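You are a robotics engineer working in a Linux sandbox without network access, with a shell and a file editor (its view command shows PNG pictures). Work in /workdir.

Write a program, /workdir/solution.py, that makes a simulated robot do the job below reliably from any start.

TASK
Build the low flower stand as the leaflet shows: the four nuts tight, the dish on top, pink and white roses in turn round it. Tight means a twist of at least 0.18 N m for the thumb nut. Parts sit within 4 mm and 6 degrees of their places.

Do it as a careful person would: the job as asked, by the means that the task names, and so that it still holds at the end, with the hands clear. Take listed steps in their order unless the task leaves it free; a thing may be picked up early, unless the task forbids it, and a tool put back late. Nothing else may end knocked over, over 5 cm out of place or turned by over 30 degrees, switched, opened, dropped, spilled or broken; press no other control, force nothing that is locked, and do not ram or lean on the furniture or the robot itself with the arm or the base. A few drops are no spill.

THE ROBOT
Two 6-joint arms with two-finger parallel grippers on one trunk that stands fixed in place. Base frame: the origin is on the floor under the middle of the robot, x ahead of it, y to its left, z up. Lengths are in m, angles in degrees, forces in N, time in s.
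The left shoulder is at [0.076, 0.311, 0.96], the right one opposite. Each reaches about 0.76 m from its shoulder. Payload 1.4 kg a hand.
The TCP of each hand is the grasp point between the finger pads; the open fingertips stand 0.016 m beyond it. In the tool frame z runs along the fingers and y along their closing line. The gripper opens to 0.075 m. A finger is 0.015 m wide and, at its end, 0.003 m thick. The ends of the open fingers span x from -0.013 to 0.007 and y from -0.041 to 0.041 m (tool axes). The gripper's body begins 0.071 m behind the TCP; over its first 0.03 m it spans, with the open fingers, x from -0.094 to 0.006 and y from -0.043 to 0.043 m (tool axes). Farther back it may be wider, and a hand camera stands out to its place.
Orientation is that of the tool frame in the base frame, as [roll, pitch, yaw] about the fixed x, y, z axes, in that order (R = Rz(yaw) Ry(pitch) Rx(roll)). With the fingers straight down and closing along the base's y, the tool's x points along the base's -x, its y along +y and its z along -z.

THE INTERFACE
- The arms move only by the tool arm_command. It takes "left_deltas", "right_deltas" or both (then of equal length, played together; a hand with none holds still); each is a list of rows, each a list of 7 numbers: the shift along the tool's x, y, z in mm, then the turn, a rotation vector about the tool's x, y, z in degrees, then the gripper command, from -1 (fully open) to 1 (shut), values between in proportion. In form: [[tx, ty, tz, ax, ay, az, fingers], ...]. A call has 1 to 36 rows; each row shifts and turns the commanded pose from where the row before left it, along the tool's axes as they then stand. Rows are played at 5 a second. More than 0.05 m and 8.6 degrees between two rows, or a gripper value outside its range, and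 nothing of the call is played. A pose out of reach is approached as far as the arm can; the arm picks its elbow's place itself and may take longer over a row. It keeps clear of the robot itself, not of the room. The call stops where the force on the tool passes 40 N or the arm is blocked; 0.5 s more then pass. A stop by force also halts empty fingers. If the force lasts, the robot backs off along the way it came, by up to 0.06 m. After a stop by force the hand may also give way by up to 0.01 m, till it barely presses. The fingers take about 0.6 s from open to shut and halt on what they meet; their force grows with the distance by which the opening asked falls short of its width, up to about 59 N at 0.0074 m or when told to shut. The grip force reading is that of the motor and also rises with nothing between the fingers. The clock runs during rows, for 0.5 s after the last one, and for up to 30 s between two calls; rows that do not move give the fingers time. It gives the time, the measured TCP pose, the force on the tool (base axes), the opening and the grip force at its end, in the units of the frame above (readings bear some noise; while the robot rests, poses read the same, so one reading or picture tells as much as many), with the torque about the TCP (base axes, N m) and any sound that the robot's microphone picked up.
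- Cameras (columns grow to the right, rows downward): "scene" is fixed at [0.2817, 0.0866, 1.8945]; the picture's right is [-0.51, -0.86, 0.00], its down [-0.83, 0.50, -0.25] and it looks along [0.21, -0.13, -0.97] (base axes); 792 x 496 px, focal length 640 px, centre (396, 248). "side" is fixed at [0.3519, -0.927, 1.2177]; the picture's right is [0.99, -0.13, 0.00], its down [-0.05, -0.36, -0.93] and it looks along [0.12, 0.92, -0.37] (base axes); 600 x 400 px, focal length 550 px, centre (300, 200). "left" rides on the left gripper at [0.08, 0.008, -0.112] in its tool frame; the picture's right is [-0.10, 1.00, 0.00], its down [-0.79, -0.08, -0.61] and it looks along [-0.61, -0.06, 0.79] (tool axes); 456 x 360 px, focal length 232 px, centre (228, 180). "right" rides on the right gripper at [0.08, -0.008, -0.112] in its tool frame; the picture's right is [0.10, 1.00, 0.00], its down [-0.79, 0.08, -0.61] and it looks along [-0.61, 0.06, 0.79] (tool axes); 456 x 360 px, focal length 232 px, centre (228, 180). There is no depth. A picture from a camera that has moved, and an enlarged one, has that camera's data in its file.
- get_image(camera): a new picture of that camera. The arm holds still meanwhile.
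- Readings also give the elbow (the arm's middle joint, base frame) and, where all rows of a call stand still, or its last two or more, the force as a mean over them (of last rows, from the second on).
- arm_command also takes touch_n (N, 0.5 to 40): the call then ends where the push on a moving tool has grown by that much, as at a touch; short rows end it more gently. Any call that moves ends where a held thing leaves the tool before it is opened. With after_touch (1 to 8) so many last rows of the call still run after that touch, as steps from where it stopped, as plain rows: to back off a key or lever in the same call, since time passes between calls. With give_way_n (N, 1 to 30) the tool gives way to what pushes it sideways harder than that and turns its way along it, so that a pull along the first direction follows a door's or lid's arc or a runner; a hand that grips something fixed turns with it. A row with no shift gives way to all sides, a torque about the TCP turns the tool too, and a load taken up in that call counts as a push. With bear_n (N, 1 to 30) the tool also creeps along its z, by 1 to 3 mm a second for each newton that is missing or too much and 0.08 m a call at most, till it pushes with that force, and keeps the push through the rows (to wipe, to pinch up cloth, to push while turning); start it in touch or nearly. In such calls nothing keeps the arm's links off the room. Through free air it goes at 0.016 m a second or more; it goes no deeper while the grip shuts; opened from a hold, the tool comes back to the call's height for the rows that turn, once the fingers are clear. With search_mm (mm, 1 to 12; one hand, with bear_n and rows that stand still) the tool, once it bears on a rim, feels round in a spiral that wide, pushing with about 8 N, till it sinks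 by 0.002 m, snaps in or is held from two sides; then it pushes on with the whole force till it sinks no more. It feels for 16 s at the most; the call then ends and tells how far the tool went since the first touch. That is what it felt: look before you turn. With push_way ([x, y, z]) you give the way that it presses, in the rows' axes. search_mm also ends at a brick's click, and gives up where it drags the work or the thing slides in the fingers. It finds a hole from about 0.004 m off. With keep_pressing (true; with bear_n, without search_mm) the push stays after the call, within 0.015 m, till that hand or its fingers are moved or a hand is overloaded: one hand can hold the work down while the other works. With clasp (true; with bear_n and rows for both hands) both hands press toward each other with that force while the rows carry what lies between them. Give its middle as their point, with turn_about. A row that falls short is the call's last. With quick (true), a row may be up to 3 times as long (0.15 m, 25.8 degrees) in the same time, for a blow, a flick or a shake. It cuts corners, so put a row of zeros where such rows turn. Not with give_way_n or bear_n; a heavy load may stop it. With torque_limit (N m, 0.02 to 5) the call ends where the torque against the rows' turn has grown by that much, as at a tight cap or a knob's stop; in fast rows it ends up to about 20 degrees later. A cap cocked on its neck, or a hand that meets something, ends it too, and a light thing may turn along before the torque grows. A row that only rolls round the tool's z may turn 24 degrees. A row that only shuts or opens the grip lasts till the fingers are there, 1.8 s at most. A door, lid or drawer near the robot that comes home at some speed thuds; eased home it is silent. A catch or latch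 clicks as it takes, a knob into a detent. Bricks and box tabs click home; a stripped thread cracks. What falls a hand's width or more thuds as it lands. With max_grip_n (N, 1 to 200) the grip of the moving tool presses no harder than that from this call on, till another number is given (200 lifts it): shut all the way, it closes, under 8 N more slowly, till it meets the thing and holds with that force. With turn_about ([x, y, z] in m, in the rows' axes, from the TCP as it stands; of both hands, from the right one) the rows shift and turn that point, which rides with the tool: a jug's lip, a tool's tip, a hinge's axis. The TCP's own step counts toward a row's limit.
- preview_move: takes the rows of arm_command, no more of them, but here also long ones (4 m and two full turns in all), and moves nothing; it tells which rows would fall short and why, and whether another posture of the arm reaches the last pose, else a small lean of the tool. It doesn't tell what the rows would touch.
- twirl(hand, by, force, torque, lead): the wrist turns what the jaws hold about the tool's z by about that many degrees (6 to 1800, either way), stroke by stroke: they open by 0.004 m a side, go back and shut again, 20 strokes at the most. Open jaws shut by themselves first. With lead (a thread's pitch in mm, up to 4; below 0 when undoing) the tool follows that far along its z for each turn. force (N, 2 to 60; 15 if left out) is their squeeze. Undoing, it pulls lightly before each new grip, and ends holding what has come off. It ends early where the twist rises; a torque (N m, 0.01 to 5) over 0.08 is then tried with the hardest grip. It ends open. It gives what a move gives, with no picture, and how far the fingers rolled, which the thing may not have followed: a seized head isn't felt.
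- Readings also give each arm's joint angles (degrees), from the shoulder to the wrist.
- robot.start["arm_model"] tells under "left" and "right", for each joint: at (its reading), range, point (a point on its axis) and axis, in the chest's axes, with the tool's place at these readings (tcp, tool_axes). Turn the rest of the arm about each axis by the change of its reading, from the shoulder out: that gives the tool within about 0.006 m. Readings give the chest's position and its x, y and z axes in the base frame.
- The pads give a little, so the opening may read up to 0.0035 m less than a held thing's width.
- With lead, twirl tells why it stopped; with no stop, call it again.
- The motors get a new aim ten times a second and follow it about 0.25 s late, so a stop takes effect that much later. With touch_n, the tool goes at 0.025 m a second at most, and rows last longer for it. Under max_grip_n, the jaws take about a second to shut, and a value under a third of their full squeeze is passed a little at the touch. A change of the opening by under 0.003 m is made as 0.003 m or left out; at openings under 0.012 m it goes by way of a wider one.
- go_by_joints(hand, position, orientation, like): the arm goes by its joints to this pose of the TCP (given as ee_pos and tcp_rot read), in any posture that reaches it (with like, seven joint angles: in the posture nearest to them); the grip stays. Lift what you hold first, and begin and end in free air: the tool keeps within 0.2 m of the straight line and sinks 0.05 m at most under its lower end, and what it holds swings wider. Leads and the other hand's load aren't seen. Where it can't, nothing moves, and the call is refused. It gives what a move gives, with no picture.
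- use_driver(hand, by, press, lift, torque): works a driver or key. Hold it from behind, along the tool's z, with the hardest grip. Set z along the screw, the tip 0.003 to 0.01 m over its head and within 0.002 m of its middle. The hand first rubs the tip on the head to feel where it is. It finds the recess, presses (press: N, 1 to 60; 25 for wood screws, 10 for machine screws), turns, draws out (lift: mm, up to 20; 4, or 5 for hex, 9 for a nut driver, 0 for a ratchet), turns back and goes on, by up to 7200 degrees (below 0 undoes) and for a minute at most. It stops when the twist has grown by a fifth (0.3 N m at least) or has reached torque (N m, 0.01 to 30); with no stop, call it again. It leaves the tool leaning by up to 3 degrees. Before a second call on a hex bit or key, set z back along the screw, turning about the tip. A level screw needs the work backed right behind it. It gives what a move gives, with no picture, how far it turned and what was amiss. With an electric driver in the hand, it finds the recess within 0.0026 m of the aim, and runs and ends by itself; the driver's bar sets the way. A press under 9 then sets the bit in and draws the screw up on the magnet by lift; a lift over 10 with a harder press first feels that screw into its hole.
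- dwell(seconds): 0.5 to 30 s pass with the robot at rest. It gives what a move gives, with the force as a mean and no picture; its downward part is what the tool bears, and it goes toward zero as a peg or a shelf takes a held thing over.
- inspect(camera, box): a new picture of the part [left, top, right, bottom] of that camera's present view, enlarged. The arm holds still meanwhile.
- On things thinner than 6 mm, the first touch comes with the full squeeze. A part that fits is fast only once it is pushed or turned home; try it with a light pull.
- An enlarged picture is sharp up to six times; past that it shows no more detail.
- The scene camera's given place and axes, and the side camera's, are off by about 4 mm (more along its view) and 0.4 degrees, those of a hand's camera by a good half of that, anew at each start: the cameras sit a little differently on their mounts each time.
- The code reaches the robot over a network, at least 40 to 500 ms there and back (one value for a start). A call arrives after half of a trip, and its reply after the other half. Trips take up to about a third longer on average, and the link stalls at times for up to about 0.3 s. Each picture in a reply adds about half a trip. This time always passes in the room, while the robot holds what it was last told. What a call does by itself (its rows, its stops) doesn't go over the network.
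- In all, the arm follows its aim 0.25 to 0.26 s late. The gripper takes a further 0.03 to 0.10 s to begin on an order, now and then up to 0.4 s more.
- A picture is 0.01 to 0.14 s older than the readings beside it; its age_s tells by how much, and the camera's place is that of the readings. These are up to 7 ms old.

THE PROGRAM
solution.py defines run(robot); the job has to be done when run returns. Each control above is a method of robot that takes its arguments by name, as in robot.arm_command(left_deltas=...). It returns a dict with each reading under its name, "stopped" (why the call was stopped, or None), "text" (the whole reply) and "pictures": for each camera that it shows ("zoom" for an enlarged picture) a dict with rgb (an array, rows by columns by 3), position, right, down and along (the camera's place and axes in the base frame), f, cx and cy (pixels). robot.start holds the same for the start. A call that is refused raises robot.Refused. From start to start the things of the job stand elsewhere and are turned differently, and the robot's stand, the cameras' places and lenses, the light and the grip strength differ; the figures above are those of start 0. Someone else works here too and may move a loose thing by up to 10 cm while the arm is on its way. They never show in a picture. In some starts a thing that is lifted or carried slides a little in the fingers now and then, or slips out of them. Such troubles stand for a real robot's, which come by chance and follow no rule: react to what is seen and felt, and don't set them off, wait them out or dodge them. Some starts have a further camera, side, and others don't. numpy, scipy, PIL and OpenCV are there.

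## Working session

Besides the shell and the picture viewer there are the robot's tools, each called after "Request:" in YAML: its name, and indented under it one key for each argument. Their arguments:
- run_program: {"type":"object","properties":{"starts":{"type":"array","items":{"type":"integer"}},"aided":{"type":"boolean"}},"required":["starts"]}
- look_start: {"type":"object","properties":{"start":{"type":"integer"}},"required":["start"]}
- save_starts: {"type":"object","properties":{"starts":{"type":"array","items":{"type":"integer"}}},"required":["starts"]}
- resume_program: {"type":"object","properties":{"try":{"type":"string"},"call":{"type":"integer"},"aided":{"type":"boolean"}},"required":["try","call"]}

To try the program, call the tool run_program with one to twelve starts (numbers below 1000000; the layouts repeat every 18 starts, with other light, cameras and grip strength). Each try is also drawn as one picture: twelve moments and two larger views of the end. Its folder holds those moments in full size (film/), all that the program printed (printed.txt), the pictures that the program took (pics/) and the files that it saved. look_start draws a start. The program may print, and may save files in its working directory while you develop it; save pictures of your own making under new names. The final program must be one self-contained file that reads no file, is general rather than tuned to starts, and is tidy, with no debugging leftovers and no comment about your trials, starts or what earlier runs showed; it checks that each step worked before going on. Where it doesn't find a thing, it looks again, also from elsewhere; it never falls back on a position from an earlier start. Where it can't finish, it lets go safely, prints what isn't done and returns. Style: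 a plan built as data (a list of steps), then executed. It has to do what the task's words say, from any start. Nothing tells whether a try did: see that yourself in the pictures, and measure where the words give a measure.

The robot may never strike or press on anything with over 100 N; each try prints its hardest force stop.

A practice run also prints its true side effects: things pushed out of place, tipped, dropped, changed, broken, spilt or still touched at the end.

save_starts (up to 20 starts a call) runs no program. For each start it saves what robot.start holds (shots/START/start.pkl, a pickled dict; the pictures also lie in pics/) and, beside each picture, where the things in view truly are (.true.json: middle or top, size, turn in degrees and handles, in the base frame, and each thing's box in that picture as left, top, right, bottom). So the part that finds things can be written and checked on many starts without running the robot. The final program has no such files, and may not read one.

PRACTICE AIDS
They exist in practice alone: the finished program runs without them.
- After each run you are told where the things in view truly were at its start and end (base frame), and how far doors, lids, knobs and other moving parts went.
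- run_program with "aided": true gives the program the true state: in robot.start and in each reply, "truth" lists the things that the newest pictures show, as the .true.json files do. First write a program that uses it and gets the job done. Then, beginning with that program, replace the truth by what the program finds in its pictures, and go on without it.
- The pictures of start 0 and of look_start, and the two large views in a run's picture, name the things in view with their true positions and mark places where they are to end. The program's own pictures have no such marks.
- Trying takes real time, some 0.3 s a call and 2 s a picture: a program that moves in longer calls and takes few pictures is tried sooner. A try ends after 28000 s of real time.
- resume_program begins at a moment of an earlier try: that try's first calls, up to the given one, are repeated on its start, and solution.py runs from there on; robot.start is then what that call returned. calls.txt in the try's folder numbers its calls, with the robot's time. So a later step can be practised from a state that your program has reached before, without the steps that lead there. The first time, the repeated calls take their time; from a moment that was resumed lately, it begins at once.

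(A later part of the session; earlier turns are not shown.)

```bash
cd /workdir; ls -la . dev runs
```

```text
.:
total 52
drwxr-xr-x  7 agent agent 4096 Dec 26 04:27 .
drwxr-xr-x 22 root  root  4096 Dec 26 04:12 ..
drwxr-xr-x  2 agent agent 4096 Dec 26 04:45 dev
-rwxr-xr-x  1 agent agent   55 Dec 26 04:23 mk.sh
-rw-r--r--  1 agent agent  324 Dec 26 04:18 mont.py
drwxr-xr-x  2 agent agent 4096 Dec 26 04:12 pics
drwxr-xr-x 10 agent agent 4096 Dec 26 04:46 runs
drwxr-xr-x 20 agent agent 4096 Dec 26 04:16 shots
-rw-r--r--  1 agent agent 9693 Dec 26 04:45 solution.py
drwxr-xr-x  3 agent agent 4096 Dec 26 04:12 start0

dev:
total 80
drwxr-xr-x 2 agent agent  4096 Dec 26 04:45 .
drwxr-xr-x 7 agent agent  4096 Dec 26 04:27 ..
-rw-r--r-- 1 agent agent  3832 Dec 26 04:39 chain.py
-rw-r--r-- 1 agent agent   960 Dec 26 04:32 dbg.py
-rw-r--r-- 1 agent agent   996 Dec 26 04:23 e2.py
-rw-r--r-- 1 agent agent  1422 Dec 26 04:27 e3.py
-rw-r--r-- 1 agent agent  2096 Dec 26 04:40 e4.py
-rw-r--r-- 1 agent agent  1319 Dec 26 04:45 e5.py
-rw-r--r-- 1 agent agent  1773 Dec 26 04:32 geo.py
-rw-r--r-- 1 agent agent  1725 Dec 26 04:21 kin.py
-rw-r--r-- 1 agent agent  3010 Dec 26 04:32 m1.py
-rw-r--r-- 1 agent agent  3097 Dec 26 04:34 m2.py
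-rw-r--r-- 1 agent agent  1866 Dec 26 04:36 m3.py
-rw-r--r-- 1 agent agent  3537 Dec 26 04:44 m4.py
-rw-r--r-- 1 agent agent 14415 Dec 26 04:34 vis.py
-rw-r--r-- 1 agent agent  2964 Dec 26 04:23 x0.py
-rw-r--r-- 1 agent agent  2769 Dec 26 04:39 x1.py

runs:
total 40
drwxr-xr-x 10 agent agent 4096 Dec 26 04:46 .
drwxr-xr-x  7 agent agent 4096 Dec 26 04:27 ..
drwxr-xr-x  4 agent agent 4096 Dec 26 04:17 002_start3
drwxr-xr-x  4 agent agent 4096 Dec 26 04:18 003_start3
drwxr-xr-x  4 agent agent 4096 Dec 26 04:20 004_start0
drwxr-xr-x  4 agent agent 4096 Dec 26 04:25 005_start0
drwxr-xr-x  4 agent agent 4096 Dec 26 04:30 006_start0
drwxr-xr-x  4 agent agent 4096 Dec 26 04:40 007_start0
drwxr-xr-x  4 agent agent 4096 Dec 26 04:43 008_start0
drwxr-xr-x  4 agent agent 4096 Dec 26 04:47 009_start4
```

```bash
cd /workdir; cat dev/geo.py dev/vis.py dev/chain.py
```

```text
import itertools
import math

import cv2
import numpy as np
from scipy import ndimage
from scipy.spatial import ConvexHull
from scipy.spatial.transform import Rotation

MM = 0.001
DEG = math.pi / 180
UP = np.array([0.0, 0.0, 1.0])


# ---------------------------------------------------------------- poses

def rot(vector):
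    return cv2.Rodrigues(np.asarray(vector, float))[0]


def rotvec(R):
    sine = np.array([R[2, 1] - R[1, 2], R[0, 2] - R[2, 0], R[1, 0] - R[0, 1]]) / 2
    size, cosine = math.sqrt(sine @ sine), (R[0, 0] + R[1, 1] + R[2, 2] - 1) / 2
    if cosine < -0.9:
        return Rotation.from_matrix(R).as_rotvec()
    return sine * (math.atan2(size, cosine) / size if size > 1e-9 else 1.0)


def pose(R, p):
    T = np.eye(4)
    T[:3, :3], T[:3, 3] = R, p
    return T


def upright(p, yaw=0.0):
    return pose(rot(UP * yaw), p)


def inv(T):
    return pose(T[:3, :3].T, -T[:3, :3].T @ T[:3, 3])


def apply(T, points):
    return np.asarray(points, float) @ T[:3, :3].T + T[:3, 3]


def shifted(T, step):
    return pose(T[:3, :3], T[:3, 3] + step)


def nudged(T, twist):
    """T shifted by twist[:3] and turned about its own origin by twist[3:], in base axes."""
    return pose(rot(twist[3:]) @ T[:3, :3], T[:3, 3] + twist[:3])


def twist_to(A, B):
    return np.concatenate([B[:3, 3] - A[:3, 3], rotvec(B[:3, :3] @ A[:3, :3].T)])


def yaw_of(T):
    return math.atan2(T[1, 0], T[0, 0])


def lean_of(T):
    return math.acos(min(1.0, T[2, 2]))


def wrap(angle, period=2 * math.pi):
    return (angle + period / 2) % period - period / 2


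def norm(v):
    return np.linalg.norm(v, axis=-1)


def unit(v):
    return v / np.maximum(norm(v), 1e-12)[..., None]


def heading(angle):
    return np.array([math.cos(angle), math.sin(angle), 0.0])


# ---------------------------------------------------------------- shapes

class Shape:
    """Edges that a camera can see, and convex lumps that hide edges and stand in the way."""

    def __init__(self):
        self.lines, self.rings, self.skins, self.lumps = [], [], [], []

    def lump(self, corners):
        corners = np.asarray(corners, float)
        planes = np.unique(ConvexHull(corners).equations.round(7), axis=0)
        middle = (corners.min(0) + corners.max(0)) / 2
        self.lumps.append((planes, middle, norm(corners - middle).max()))
        return self

    def square(self, x, y, z, half_x, half_y):
        corners = [np.array([x + a * half_x, y + b * half_y, z]) for a, b in CORNERS]
        self.lines += [(corners[i - 1], corners[i]) for i in range(4)]
        return corners

    def box(self, x, y, half_x, half_y, low, high):
        below, above = (self.square(x, y, z, half_x, half_y) for z in (low, high))
        self.lines += list(zip(below, above))
        return self.lump(below + above)

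    def ring(self, x, y, z, radius):
        self.rings.append((np.array([x, y, z]), radius))
        return self

    def lathe(self, profile, x=0.0, y=0.0, outline=True):
        """A convex solid of revolution; the profile lists (radius, height) from below."""
        if outline:
            self.skins += [(np.array([x, y, 0.0]), a, b) for a, b in zip(profile, profile[1:])]
        angles = np.arange(16) * math.pi / 8
        return self.lump([(x + r * math.cos(a), y + r * math.sin(a), z) for r, z in profile for a in angles])

    def edges(self, eye, step):
        """Points on the edges as seen from eye, about step apart, and their directions."""
        points, ways = [np.zeros((0, 3))], [np.zeros((0, 3))]

        def spread(length, least=2):
            n = int(np.clip(round(length / step), least, 48))
            return (np.arange(n) + 0.5) / n

        for a, b in self.lines:
            s = 0.1 + 0.8 * spread(math.dist(a, b))
            points.append(a + s[:, None] * (b - a))
            ways.append(np.tile(b - a, (len(s), 1)))
        for middle, radius in self.rings:
            s = 2 * math.pi * spread(2 * math.pi * radius, 10)
            points.append(middle + radius * np.stack([np.cos(s), np.sin(s), 0 * s], 1))
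            ways.append(np.stack([-np.sin(s), np.cos(s), 0 * s], 1))
        for middle, (r0, z0), (r1, z1) in self.skins:
            e = eye - middle
            cosine = (r0 + (r1 - r0) * (e[2] - z0) / (z1 - z0)) / max(math.hypot(e[0], e[1]), 1e-6)
            if abs(cosine) < 1:
                s = spread(math.hypot(r1 - r0, z1 - z0), 1)
                for sign in (1, -1):
                    out = heading(math.atan2(e[1], e[0]) + sign * math.acos(cosine))
                    a, b = middle + r0 * out + z0 * UP, middle + r1 * out + z1 * UP
                    points.append(a + s[:, None] * (b - a))
                    ways.append(np.tile(b - a, (len(s), 1)))
        return np.vstack(points), unit(np.vstack(ways))

    def hides(self, points, eye, margin=-0.15 * MM):
        hidden = np.zeros(len(points), bool)
        rays = eye - points
        lengths = (rays * rays).sum(1)
        for planes, middle, radius in self.lumps:
            along = np.clip(((middle - points) * rays).sum(1) / lengths, 0, 1)
            near = np.flatnonzero(~hidden & (norm(points + along[:, None] * rays - middle) < radius + abs(margin)))
            if len(near):
                height = points[near] @ planes[:, :3].T + planes[:, 3] - margin
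                rate = rays[near] @ planes[:, :3].T
                t = -height / np.where(np.abs(rate) < 1e-12, 1e-12, rate)
                enter = np.where(rate < 0, t, 0).max(1)
                leave = np.where(rate >= 0, t, 1).min(1)
                hidden[near] = np.maximum(enter, 0) < np.minimum(leave, 1)
        return hidden

    def clearance(self, points):
        """A lower bound of each point's distance from the lumps."""
        gap = np.full(len(points), 1.0)
        for planes, middle, radius in self.lumps:
            rough = norm(points - middle) - radius
            near = rough < 0.06
            if near.any():
                rough[near] = np.maximum(rough[near], (points[near] @ planes[:, :3].T + planes[:, 3]).max(1))
            gap = np.minimum(gap, rough)
        return gap


CORNERS = [(1, 1), (-1, 1), (-1, -1), (1, -1)]


class Body:
    def __init__(self, name, shape, T, margin=-0.15 * MM):
        self.name, self.shape, self.T, self.margin = name, shape, T, margin

    @property
    def p(self):
        return self.T[:3, 3]


# ---------------------------------------------------------------- pictures

PAD = 120


def camera_pose(picture):
    u, _, v = np.linalg.svd(np.column_stack([picture["right"], picture["down"], picture["along"]]))
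    return pose(u @ v, picture["position"])


class View:
    """One picture. Its camera is a Body, shared by all pictures taken from that very place."""

    def __init__(self, picture, camera, screens=()):
        self.rgb = np.asarray(picture["rgb"], np.float32)
        self.smooth = cv2.GaussianBlur(self.rgb, (0, 0), 0.7)
        self.f, self.centre = picture["f"], np.array([picture["cx"], picture["cy"]]) - 0.5
        self.size = np.array(self.rgb.shape[1::-1])
        self.camera, self.screens, self.maps = camera, list(screens), None

    def project(self, points):
        c = apply(inv(self.camera.T), points)
        return self.centre + self.f * c[..., :2] / np.maximum(c[..., 2:], 1e-3)

    def ray(self, pixel):
        flat = (np.asarray(pixel, float) - self.centre) / self.f
        return np.concatenate([flat, np.ones_like(flat[..., :1])], -1) @ self.camera.T[:3, :3].T

    def on_level(self, pixel, z):
        ray = self.ray(pixel)
        return self.camera.p + ray * (z - self.camera.p[2]) / ray[..., 2:]

    def colours(self, pixels):
        pixels = np.asarray(pixels, np.float32)
        grid = pixels.reshape(pixels.shape[0], -1, 2)
        found = cv2.remap(self.smooth, grid[..., 0], grid[..., 1], cv2.INTER_CUBIC, borderMode=cv2.BORDER_REPLICATE)
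        return found.reshape(*pixels.shape[:-1], 3)

    def shows(self, points, bodies, border=4):
        pixels = self.project(points)
        seen = np.all((pixels > border) & (pixels < self.size - 1 - border), 1)
        seen &= (points - self.camera.p) @ self.camera.T[:3, 2] > 0.02
        for body in itertools.chain(bodies, self.screens):
            if seen.any():
                back = inv(body.T)
                seen[seen] = ~body.shape.hides(apply(back, points[seen]), apply(back, self.camera.p), body.margin)
        return seen

    def outline(self, body, bodies, spacing=6.0):
        """The visible edge points of a body and their directions, in the body's frame."""
        eye = apply(inv(body.T), self.camera.p)
        points, ways = body.shape.edges(eye, spacing * max(norm(eye), 0.1) / self.f)
        keep = norm(np.cross(ways, unit(points - eye))) > 0.15
        keep[keep] = self.shows(apply(body.T, points[keep]), bodies)
        return points[keep], ways[keep]

    def trace(self, body, points, ways):
        """Pixels and edge normals of such points, and how a shift of each point moves its edge."""
        R = self.camera.T[:3, :3]
        world = apply(body.T, points)
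        c = (world - self.camera.p) @ R
        flat = c[:, :2] / c[:, 2:]
        d = ways @ body.T[:3, :3].T @ R
        along = unit(d[:, :2] - flat * d[:, 2:])
        normals = along[:, ::-1] * [1, -1]
        slope = np.column_stack([normals, -(normals * flat).sum(1)]) * (self.f / c[:, 2:]) @ R.T
        return self.centre + self.f * flat, normals, world, slope

    def find_edges(self, pixels, normals, reach):
        """For each pixel, how far along its normal the likeliest edge lies, and how sure that is."""
        offsets = np.arange(-int(2 * reach) - 3, int(2 * reach) + 4) * 1.0
        sideways = np.array([-1.5, 0, 1.5])[None, None, :, None] * (normals[:, ::-1] * [1, -1])[:, None, None]
        profile = self.colours(pixels[:, None, None] + offsets[None, :, None, None] * normals[:, None, None]
                               + sideways).mean(2)
        steep = norm(profile[:, 2:] - profile[:, :-2]) / 2
        before, here, after = steep[:, :-2], steep[:, 1:-1], steep[:, 2:]
        where = offsets[2:-2] + 0.5 * (before - after) / np.minimum(before - 2 * here + after, -1e-6)
        sure = here ** 2 / (here ** 2 + 6.0 ** 2) * ((here >= before) & (here > after) & (here > 2.5))
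        best = np.argmax(sure * np.exp(-0.5 * (where / reach) ** 2) * (1 + here / 100), 1)
        rows = np.arange(len(pixels))
        return np.where(sure[rows, best] > 0, where[rows, best], 99.0), sure[rows, best]

    def edge_maps(self):
        """For twelve directions, how much each pixel looks like an edge with that normal."""
        if self.maps is None:
            dx, dy = (cv2.Sobel(self.smooth, cv2.CV_32F, *d, scale=1 / 8) for d in ((1, 0), (0, 1)))
            xx, xy, yy = (dx * dx).sum(2), (dx * dy).sum(2), (dy * dy).sum(2)
            self.maps = []
            for k in range(12):
                c, s = math.cos(k * math.pi / 12), math.sin(k * math.pi / 12)
                power = np.maximum(c * c * xx + 2 * c * s * xy + s * s * yy, 0)
                fits = power / (power + 8.0 ** 2) * (power / (xx + yy + 1e-3)) ** 3
                fits = cv2.GaussianBlur(fits, (0, 0), 0.8) - 0.7 * cv2.GaussianBlur(fits, (0, 0), 4.0)
                self.maps.append(np.pad(fits, PAD))
        return self.maps

    def best_shift(self, pixels, normals, reach):
        """The shift of up to reach pixels that lays these edges best on the picture's, and its score."""
        reach = int(min(reach, PAD - 20))
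        maps = self.edge_maps()
        bins = np.round(np.arctan2(normals[:, 1], normals[:, 0]) * 12 / math.pi).astype(int) % 12
        score = np.zeros((2 * reach + 1, 2 * reach + 1), np.float32)
        corners = np.clip(np.round(pixels), -19, self.size + 18).astype(int) + PAD - reach
        for k, (x, y) in zip(bins, corners):
            score += maps[k][y:y + 2 * reach + 1, x:x + 2 * reach + 1]
        y, x = np.mgrid[-reach:reach + 1, -reach:reach + 1]
        score *= 1 - 0.15 * (x ** 2 + y ** 2) / reach ** 2
        best = np.unravel_index(np.argmax(score), score.shape)
        return np.array([x[best], y[best]], float), float(score[best])


def doubt(shift, turn, height=None, lean=None):
    """Standard deviations of a pose in base axes, from mm and degrees."""
    height, lean = shift if height is None else height, turn if lean is None else lean
    return np.array([shift * MM, shift * MM, height * MM, lean * DEG, lean * DEG, turn * DEG])


def fit(views, targets, bodies, free, reaches=(4, 3, 2, 1.5, 1.2, 1.0)):
    """Move the free bodies and cameras till the targets' edges lie on those in the views.

    free maps each to the doubt of its present pose. Returns, for each view and target, how many
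    edge points are in sight and how many of them were found.
    """
    slots = {body: 6 * i for i, body in enumerate(free)}
    first = {body: body.T.copy() for body in free}
    trust = 1 / np.concatenate(list(free.values())) ** 2
    for turn, reach in enumerate(reaches):
        if turn % 2 == 0:
            outlines = {(v, b): v.outline(b, bodies) for v in views for b in targets}
        matches = []
        for (view, body), (points, ways) in outlines.items():
            if len(points):
                pixels, normals, _, _ = view.trace(body, points, ways)
                offsets, sure = view.find_edges(pixels, normals, reach)
                matches.append((view, body, points, ways, pixels + offsets[:, None] * normals, sure))
        for _ in range(3):
            H = np.diag(trust)
            g = trust * np.concatenate([twist_to(body.T, first[body]) for body in free])
            counts = {}
            for view, body, points, ways, found, sure in matches:
                pixels, normals, world, slope = view.trace(body, points, ways)
                error = ((found - pixels) * normals).sum(1)
                weight = sure / (1 + (error / (0.5 * reach)) ** 2) ** 2 / 0.7 ** 2
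                A = np.zeros((len(points), len(trust)))
                for mover, sign in ((body, 1), (view.camera, -1)):
                    if mover in slots:
                        i = slots[mover]
                        A[:, i:i + 6] = sign * np.hstack([slope, np.cross(world - mover.p, slope)])
                H += A.T @ (A * weight[:, None])
                g += A.T @ (weight * error)
                counts[view, body] = (len(points), int(((np.abs(error) < 1.0) & (sure > 0.2)).sum()))
            step = np.linalg.solve(H, g)
            for body, i in slots.items():
                body.T = nudged(body.T, step[i:i + 6])
    spread = np.sqrt(np.diag(np.linalg.inv(H)))
    for body, i in slots.items():
        body.spread = spread[i:i + 6]
    return counts


def aim_camera(view, targets, bodies, reach, rolls=(0,), steps=(0,), tries=1):
    """Find the view's camera from the targets: search reach pixels, at these rolls (degrees) and steps (mm)."""
    camera, first = view.camera, view.camera.T
    outlines = [(b, *view.outline(b, bodies, 5.0)) for b in targets]
    guesses = []
    for roll, step in itertools.product(rolls, steps):
        camera.T = first @ upright(UP * step * MM, roll * DEG)
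        traces = [view.trace(*outline) for outline in outlines]
        pixels, normals = (np.vstack([t[i] for t in traces]) for i in (0, 1))
        if len(pixels) > 10:
            shift, score = view.best_shift(pixels, normals, reach)
            turn = np.cross(unit(view.ray(pixels.mean(0) + shift)), unit(view.ray(pixels.mean(0))))
            guesses.append((score, nudged(camera.T, np.concatenate([np.zeros(3), turn]))))
    results = [((0, 0), first)]
    for _, camera.T in sorted(guesses, key=lambda g: -g[0])[:tries]:
        counts = fit([view], targets, bodies, {camera: doubt(8, 2)}, (3, 2.5, 2, 1.5, 1.2, 1))
        results.append((tally(counts), camera.T))
    count, camera.T = max(results, key=lambda r: r[0][1])
    return count


def tally(counts, view=None, body=None):
    """Edge points in sight and edge points found, of one view or body or of all."""
    rows = [n for (v, b), n in counts.items() if view in (None, v) and body in (None, b)]
    return sum(n[0] for n in rows), sum(n[1] for n in rows)


# ---------------------------------------------------------------- kinematics

JOINTS = [0, 1, 3, 4, 5, 6]
AXES = np.eye(3)[[2, 1, 1, 1, 2, 0]]
STRAIGHT = np.array([0, 0, 90, 0, 90, 0]) * DEG


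def hand(azimuth, tilt, p):
    """A tool pose whose fingers close level and lean by tilt from straight down toward azimuth."""
    return pose(rot(UP * azimuth) @ rot([0, -tilt, 0]) @ np.diag([-1.0, 1.0, -1.0]), p)


def turned(axis, angle):
    c, s = math.cos(angle), math.sin(angle)
    if axis[2]:
        return np.array([[c, -s, 0], [s, c, 0], [0, 0, 1]])
    if axis[1]:
        return np.array([[c, 0, s], [0, 1, 0], [-s, 0, c]])
    return np.array([[1, 0, 0], [0, c, -s], [0, s, c]])


class Chain:
    """An arm's links. Angles count from the posture with the forearm and the fingers straight ahead."""

    def __init__(self, model, chest):
        points, axes = np.array(model["point"])[JOINTS] + chest, unit(np.array(model["axis"])[JOINTS])
        T = np.eye(4)
        for i, change in enumerate(STRAIGHT - np.array(model["at"])[JOINTS] * DEG):
            R = rot(axes[i] * change)
            joint = pose(R, points[i] - R @ points[i])
            points[i], axes[i] = apply(T, points[i]), T[:3, :3] @ axes[i]
            T = T @ joint
        tcp = apply(T, np.array(model["tcp"]) + chest)
        self.signs = np.round((axes * AXES).sum(1))
        self.limits = np.sort((np.array(model["range"])[JOINTS] * DEG - STRAIGHT[:, None]) * self.signs[:, None])
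        points[0, 2], points[:, 1], points[4, 2] = points[1, 2], points[0, 1], points[5, 2]
        points[5] = points[4]
        self.origin = points[0]
        self.links = np.diff(np.vstack([points, tcp]), axis=0)
        self.ahead = hand(0, math.pi / 2, np.zeros(3))[:3, :3]

    def frames(self, q):
        """The joints' places followed by the TCP, the joints' axes, and the tool's axes."""
        R, points, axes = np.eye(3), [self.origin], []
        for axis, angle, link in zip(AXES, q, self.links):
            R = R @ turned(axis, angle)
            axes.append(R @ axis)
            points.append(points[-1] + R @ link)
        return np.array(points), np.array(axes), R @ self.ahead

    def tool(self, q):
        points, _, R = self.frames(q)
        return pose(R, points[-1])

    def jacobian(self, q, point=None):
        points, axes, _ = self.frames(q)
        return np.vstack([np.cross(axes, (points[-1] if point is None else point) - points[:-1]).T, axes.T])

    def angles(self, T):
        """The elbow-up joint angles for a tool pose; the elbow is straight if it lies too far."""
        R = T[:3, :3] @ self.ahead.T
        wrist = T[:3, 3] - R @ self.links[5] - self.origin
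        swing = math.atan2(wrist[1], wrist[0])
        R = turned(AXES[0], -swing) @ R
        pitch, yaw = math.atan2(-R[2, 0], R[0, 0]), math.asin(max(-1, min(1, R[1, 0])))
        reach = (complex(math.hypot(wrist[0], wrist[1]) - self.links[0, 0], -wrist[2])
                 - complex(self.links[3, 0], -self.links[3, 2]) * complex(math.cos(pitch), math.sin(pitch)))
        upper, fore = (complex(link[0], -link[2]) for link in self.links[1:3])
        cosine = (abs(reach) ** 2 - abs(upper) ** 2 - abs(fore) ** 2) / (2 * abs(upper * fore))
        elbow = math.acos(max(-1, min(1, cosine))) - np.angle(fore / upper)
        shoulder = np.angle(reach / (upper + fore * complex(math.cos(elbow), math.sin(elbow))))
        return np.array([swing, shoulder, elbow, wrap(pitch - shoulder - elbow), yaw, math.atan2(-R[1, 2], R[1, 1])])

    def leeway(self, q):
        """The least angle between a joint and its end, or between the elbow and its stretched state."""
        stretched = -math.atan2(self.links[2, 0], self.links[2, 2])
        return min((q - self.limits[:, 0]).min(), (self.limits[:, 1] - q).min(), (q[2] - stretched - 14 * DEG) / 2)
```

```bash
cd /workdir; cat dev/x1.py dev/m1.py dev/m2.py dev/m3.py dev/dbg.py; cat mk.sh
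```

```text
import pickle
for_print=np.set_printoptions(suppress=True,linewidth=200,precision=2)
class Arm:
    def __init__(s,robot,side):
        s.r=robot;s.side=side;s.ch=Chain(robot.start['arm_model'][side],np.array(robot.start['chest position']));s.read(robot.start);s.cmd=s.q.copy();s.grip=-1
    def read(s,r):
        s.rep=r
        s.T=pose(Rotation.from_euler('xyz',r[s.side+'_tcp_rot'],degrees=True).as_matrix(),r[s.side+'_ee_pos'])
        s.q=s.ch.angles(s.T); s.qr=(np.array(r[s.side+'_joint angles'])[JOINTS]*DEG-STRAIGHT)*s.ch.signs
        s.W=np.r_[r.get(s.side+'_mean force',r[s.side+'_contact_force']),r[s.side+'_ft_torque']]
        s.open=r[s.side+'_opening']
    def play(s,qs,**kw):
        rows=[];C=s.ch.tool(s.cmd)
        for q in qs:
            T=s.ch.tool(q);D=inv(C)@T; rows.append([float(v) for v in [*(D[:3,3]*1000),*np.degrees(rotvec(D[:3,:3])),s.grip]]);C=T
        for i in range(0,len(rows),36):
            r=s.r.arm_command(**{s.side+'_deltas':rows[i:i+36]},**kw); s.read(r)
            extra={k:v for k,v in r.items() if not k.startswith(('left_','right_','chest','clock','text','pictures','stopped')) and 'allow a turn' not in k}
            if r['stopped'] or extra: print('  !!',r['stopped'],extra)
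            if r['stopped']: s.cmd=s.q.copy(); return r
        s.cmd=np.array(qs[-1]); return r
    def joint(s,T):
        q0=s.cmd;q1=s.ch.angles(T)
        if s.ch.leeway(q1)<0: print('unreachable',q1/DEG); return
        n=2
        while True:
            qs=[q0+(q1-q0)*k/n for k in range(n+1)];Ts=[s.ch.tool(q) for q in qs]
            if all(norm(twist_to(a,b)[:3])<0.035 and norm(twist_to(a,b)[3:])<0.12 for a,b in zip(Ts,Ts[1:])): break
            n+=1
        return s.play(qs[1:])
    def err(s):
        return 'dp %s dq %s tau %s W %s t %.1f'%((s.T[:3,3]-s.ch.tool(s.cmd)[:3,3])*1000,(s.q-s.cmd)/DEG,s.ch.jacobian(s.q).T@s.W,s.W,s.rep['clock'])
PICS=[]
def snap(robot,cam,box=None,name='',arms=()):
    r=robot.inspect(camera=cam,box=[int(b) for b in box]) if box is not None else robot.get_image(camera=cam)
    p=dict(r['pictures']['zoom' if box is not None else cam]); p['cam']=cam;p['name']=name
    p['arms']={a.side:dict(T=a.T,q=a.q,cmd=a.cmd,open=a.open) for a in arms}
    PICS.append(p); pickle.dump(PICS,open('pics.pkl','wb'))
    if name: cv2.imwrite(name+'.png',p['rgb'][:,:,::-1])
    return p
def proj(p,X):
    d=np.asarray(X)-p['position'];z=d@p['along']
    return np.stack([p['cx']+p['f']*(d@p['right'])/z,p['cy']+p['f']*(d@p['down'])/z],-1)
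def zoom_at(robot,p,X,size,name='',arms=()):
    u=proj(p,X);h=size/2*p['f']/((np.asarray(X)-p['position'])@p['along']);H,W=p['rgb'].shape[:2]
    w=h*W/H
    u=np.clip(u,[w,h],[W-w,H-h])
    return snap(robot,p['cam'],[u[0]-w,u[1]-h,u[0]+w,u[1]+h],name,arms)
import pickle,sys
for f in('geo','vis','dbg'): exec(open(f'/workdir/dev/{f}.py').read())
np.set_printoptions(precision=2,suppress=True,linewidth=200)
pics=pickle.load(open('/workdir/runs/006_start0/pics.pkl','rb'))
D=dict(slab=80,slabh=18,pitch=66,sock=11,sockh=38,hole=6.5,post=6,posth=170,studr=3,studh=180,rackl=105,rackw=22,rackh=32,plate=80,plateh=3,ppitch=66,phole=3.75,boss=18,bossh=18,boss2=15,bossh2=23,
       rim=78,rimh=60,rimin=74,foam=58,R=57,dh=4,stem=13,rrl=118,rrw=48,rrh=30)
def shapes(D):
    d={k:v*MM for k,v in D.items()};S={}
    s=S['base']=Shape().box(0,0,d['slab'],d['slab'],0,d['slabh'])
    for a,b in CORNERS:
        s.box(a*d['pitch'],b*d['pitch'],d['sock'],d['sock'],d['slabh'],d['sockh']); s.square(a*d['pitch'],b*d['pitch'],d['sockh'],d['hole'],d['hole'])
    S['post']=Shape().box(0,0,d['post'],d['post'],0,d['posth']).lathe([(d['studr'],d['posth']),(d['studr'],d['studh'])])
    S['rack']=Shape().box(0,0,d['rackl'],d['rackw'],0,d['rackh'])
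    s=S['plate']=Shape().box(0,0,d['plate'],d['plate'],0,d['plateh']).lathe([(d['boss'],d['plateh']),(d['boss'],d['bossh']),(d['boss2'],d['bossh2'])]).ring(0,0,d['plateh'],d['boss']).ring(0,0,d['bossh2'],d['boss2']).ring(0,0,d['bossh'],d['boss'])
    for a,b in CORNERS: s.ring(a*d['ppitch'],b*d['ppitch'],d['plateh'],d['phole'])
    s=S['dish']=Shape().lathe([(.03,.01),(d['rim']-.002,d['foam'])],outline=False).ring(0,0,d['rimh'],d['rim']).ring(0,0,d['rimh'],d['rimin']).lathe([(d['stem'],d['foam']),(d['stem'],.08)]).ring(0,0,d['foam'],d['stem']).lathe([(.013,.08),(.021,.095),(.015,.104)],outline=False)
    for k in range(8): s.ring(*(d['R']*heading((22.5+45*k)*DEG))[:2],d['foam'],d['dh'])
    S['rrack']=Shape().box(0,0,d['rrl'],d['rrw'],0,d['rrh'])
    return S
S=shapes(D)
B=[Body('base',S['base'],upright((0.533,0.0,.74),0)),Body('rack',S['rack'],upright((.6275,.168,.74),-15*DEG)),Body('plate',S['plate'],upright((.651,.359,.74),-97*DEG)),Body('dish',S['dish'],upright((.657,-.215,.74),-105*DEG)),Body('rrack',S['rrack'],upright((.4135,-.2586,.74),-79*DEG))]
B+=[Body('post',S['post'],upright((x,y,.748),-105*DEG)) for x,y in((.706,.147),(.654,.161),(.601,.175),(.549,.188))]
cams={}
V=[]
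for p in pics[:10]:
    c=cams.setdefault(p['cam'],Body(p['cam'],None,camera_pose(p))); V.append(View(p,c))
if __name__=='__main__':
    aim_camera(V[2],B[5:]+B[2:3],B,25);aim_camera(V[3],B[5:],B,25)
    for b in B[:1]:
        v=V[0];best=None
        for yaw in range(-12,13,2):
          b.T=upright((0.533,0,.74),yaw*DEG)
          px,n,_,_=v.trace(b,*v.outline(b,B));sh=v.best_shift(px,n,60);m=px.mean(0)
          b.T=shifted(b.T,v.on_level(m+sh,.76)-v.on_level(m,.76)); c=fit([v],[b],B,{b:doubt(5,5,.01,.01)})
          if best is None or c[v,b][1]>best[0]: best=(c[v,b][1],b.T.copy())
        b.T=best[1];print(b.p,yaw_of(b.T)/DEG)
    pickle.dump(([b.T for b in B],{k:c.T for k,c in cams.items()}),open('/tmp/m1.pkl','wb'))
    montage([overlay(v,B,B) for v in V[::2]]+[overlay(v,B,B) for v in V[1::2]][:4],3,'/tmp/m1.png')
__name__='x';exec(open('/workdir/dev/m1.py').read())
Ts,cs=pickle.load(open('/tmp/m1.pkl','rb'))
for b,T in zip(B,Ts): b.T=T
for k in cams: cams[k].T=cs[k]
D.update(slab=82,rackl=111,rackw=26,rackh=34,rrl=115,rrw=52,rrh=30,rimh=62,foam=60)
def setS(D):
    S=shapes(D)
    for b in B: b.shape=S[b.name]
setS(D)
def dims(views,reach,fixed=('plate','posth')):
    keys=[k for k in D if k not in fixed]
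    free={b:doubt(2,2,.05,.05) for b in B}; free.update({v.camera:doubt(4,.5) for v in views})
    for b in B[5:]: free[b]=doubt(2,2,.05,.5)
    slots={b:len(keys)+6*i for i,b in enumerate(free)};N=len(keys)+6*len(free)
    H=np.diag(np.r_[np.full(len(keys),1/4.),1/np.concatenate(list(free.values()))**2]);g=np.zeros(N)
    for b in B: # keep on table
        t=twist_to(b.T,upright((*b.p[:2],.748 if b.name=='post' else .74),yaw_of(b.T)));i=slots[b];g[i:i+6]+=np.diag(H)[i:i+6]*t
    Sd={k:shapes({**D,k:D[k]+1e-3}) for k in keys}
    for v in views:
        for b in B:
            eye=apply(inv(b.T),v.camera.p);st=6*norm(eye)/v.f
            P,W=b.shape.edges(eye,st);keep=(norm(np.cross(W,unit(P-eye)))>.15)&v.shows(apply(b.T,P),B)
            if keep.sum()<3: continue
            px,n,world,slope=v.trace(b,P[keep],W[keep]);off,sure=v.find_edges(px,n,reach)
            w=sure/(1+(off/(.5*reach))**2)**2/.5
            A=np.zeros((len(px),N))
            for j,k in enumerate(keys):
                P2,_=Sd[k][b.name].edges(eye,st)
                if len(P2)==len(P): A[:,j]=(((P2-P)[keep]@b.T[:3,:3].T)*slope).sum(1)/1e-3
            for m,s in((b,1),(v.camera,-1)): A[:,slots[m]:slots[m]+6]=s*np.hstack([slope,np.cross(world-m.p,slope)])
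            H+=A.T@(A*w[:,None]);g+=A.T@(w*off)
    x=np.linalg.solve(H,g)
    for j,k in enumerate(keys): D[k]+=x[j]
    for b,i in slots.items(): b.T=nudged(b.T,x[i:i+6])
    setS(D)
for r in (6,5,4,3,3,2,2,1.5): dims(V,r,('plate','posth','plateh'))
print({k:round(float(v),2) for k,v in D.items()})
grip=Shape().lump([(x,y,z) for x in(-.094,.008) for y in(-.075,.075) for z in(-.16,-.06)])
for s in(1,-1): grip.lump([(x,s*y,z) for x,y,z in[(-.012,.036,.017),(.004,.036,.017),(-.012,.042,.017),(.004,.042,.017),(.008,.036,-.06),(.008,.075,-.06),(-.094,.036,-.06),(-.094,.075,-.06)]])
HV=[]
for p in pics[10:]:
    c=Body(p['cam'],None,camera_pose(p));a=p['arms'][p['cam']]
    v=View(p,c);scr=Body('g',grip,a['T'],1*MM);v.screens=[scr];rel=inv(c.T)@a['T'];v.rel=rel;v.pic=p
    n=aim_camera(v,B,B,35,(-4,-2,0,2,4),(-10,0,10),3);scr.T=c.T@rel
    n=tally(fit([v],B,B,{c:doubt(8,2)}));v.q=n[1]/n[0];print(round(v.q,2),end=' ')
    HV.append(v)
good=[v for v in HV if v.q>.65]
for r in (2,2,1.5,1.2,1,1): dims(V+good,r,('plate','posth','plateh'))
print({k:round(float(v),2) for k,v in D.items()})
for b in B: print(b.name,b.p*1000,yaw_of(b.T)/DEG)
for k,c in cams.items(): print(k,twist_to(camera_pose([p for p in pics if p['cam']==k][0]),c.T)/doubt(1,1))
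pickle.dump([(v.pic['cam'],v.pic['arms'][v.pic['cam']],camera_pose(v.pic),v.camera.T) for v in good],open('/tmp/m2.pkl','wb'))
montage([overlay(v,B,B,2,True) for v in HV[::13]],2,'/tmp/m1.png')
import pickle
exec(open('/workdir/dev/geo.py').read());exec(open('/workdir/dev/vis.py').read());exec(open('/workdir/dev/kin.py').read())
from scipy.optimize import least_squares
np.set_printoptions(precision=2,suppress=True,linewidth=200)
data=pickle.load(open('/tmp/m2.pkl','rb'));s=pickle.load(open('/workdir/shots/0/start.pkl','rb'))
for side in('left','right'):
    ch=Chain(s,side);rows=[]
    for sd,a,Tr,Tt in data:
        if sd!=side: continue
        M=inv(a['T'])@Tr;rows.append([a,Tr,Tt,M])
    M=rows[0][3].copy();M[:3,3]=np.mean([r[3][:3,3] for r in rows],0);M[:3,:3]=Rotation.from_matrix([r[3][:3,:3] for r in rows]).mean().as_matrix()
    print(side,len(rows),'mount sd',np.std([twist_to(M,r[3])/doubt(1,1) for r in rows],0))
    X=[]
    for a,Tr,Tt,_ in rows:
        q,_=ch.ik(Tr@inv(M),a['q']);qc,_=ch.ik(a['cmd'],q)
        T,Jm,P,A=ch.fk(q,True);tip=T[:3,3]
        coms=[(1,1.4,(P[1]+P[2])/2),(2,1.0,(P[2]+P[3])/2),(3,.45,(P[3]+P[4])/2),(4,.4,P[5]),(5,.6,apply(T,[-.044,0,-.09]))]
        tau=np.array([sum(A[j]@np.cross(c-P[j],[0,0,-9.81*m]) for k,m,c in coms if k>=j) for j in range(6)])
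        qt,_=ch.ik(Tt@inv(M),q)
        X.append((q,tau,qc-q,Tt,qt-q))
    def res(x,use):
        out=[]
        for q,tau,lag,Tt,_ in X:
            qq=q+(x[:6]+x[6:12]*tau*use[0]+x[12:18]*np.tanh(lag/DEG/.15)*use[1])*DEG
            C=ch.fk(qq)@M@nudged(np.eye(4),x[18:24]*doubt(1,1))
            C=shifted(C,x[24:27]*MM)
            out.append(twist_to(C,Tt)/doubt(1,1)*[1,1,1,5,5,5])
        return np.r_[np.concatenate(out),x[:6]/6,x[6:12]/2,x[12:18],x[18:21]/4,x[21:24]/.5,x[24:27]/2]
    for use in((0,0),(1,0),(1,1)):
        r=least_squares(res,np.zeros(27),args=(use,),loss='soft_l1');e=r.fun[:6*len(X)].reshape(-1,6)/[1,1,1,5,5,5]
        print(use,'rms',e.std(0),'off',r.x[:6],'sag',r.x[6:12],'play',r.x[12:18],'mount',r.x[18:24],r.x[24:])
def overlay(view, targets, bodies, scale=1, flip=False):
    im = cv2.resize(view.rgb.astype(np.uint8), None, fx=scale, fy=scale, interpolation=cv2.INTER_CUBIC)[:, :, ::-1].copy()
    for b in targets:
        P, W = view.outline(b, bodies)
        if not len(P): continue
        px, n, _, _ = view.trace(b, P, W)
        off, sure = view.find_edges(px, n, 1.0)
        for u, o, s in zip(px, off, sure):
            c = (255, 0, 0) if abs(o) < 1 and s > .2 else (255, 0, 255)
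            cv2.circle(im, tuple(int(v) for v in ((u + .5) * scale - .5) * 16), 16, c, -1, cv2.LINE_AA, 4)
    return im[::-1, ::-1] if flip else im
def montage(ims, cols, name):
    h = max(i.shape[0] for i in ims); w = max(i.shape[1] for i in ims)
    W = np.zeros((h * ((len(ims) + cols - 1) // cols), w * cols, 3), np.uint8)
    for k, i in enumerate(ims): W[h * (k // cols):h * (k // cols) + i.shape[0], w * (k % cols):w * (k % cols) + i.shape[1]] = i
    cv2.imwrite(name, W)
#!/bin/bash
cd /workdir/dev; cat "$@" > ../solution.py
```

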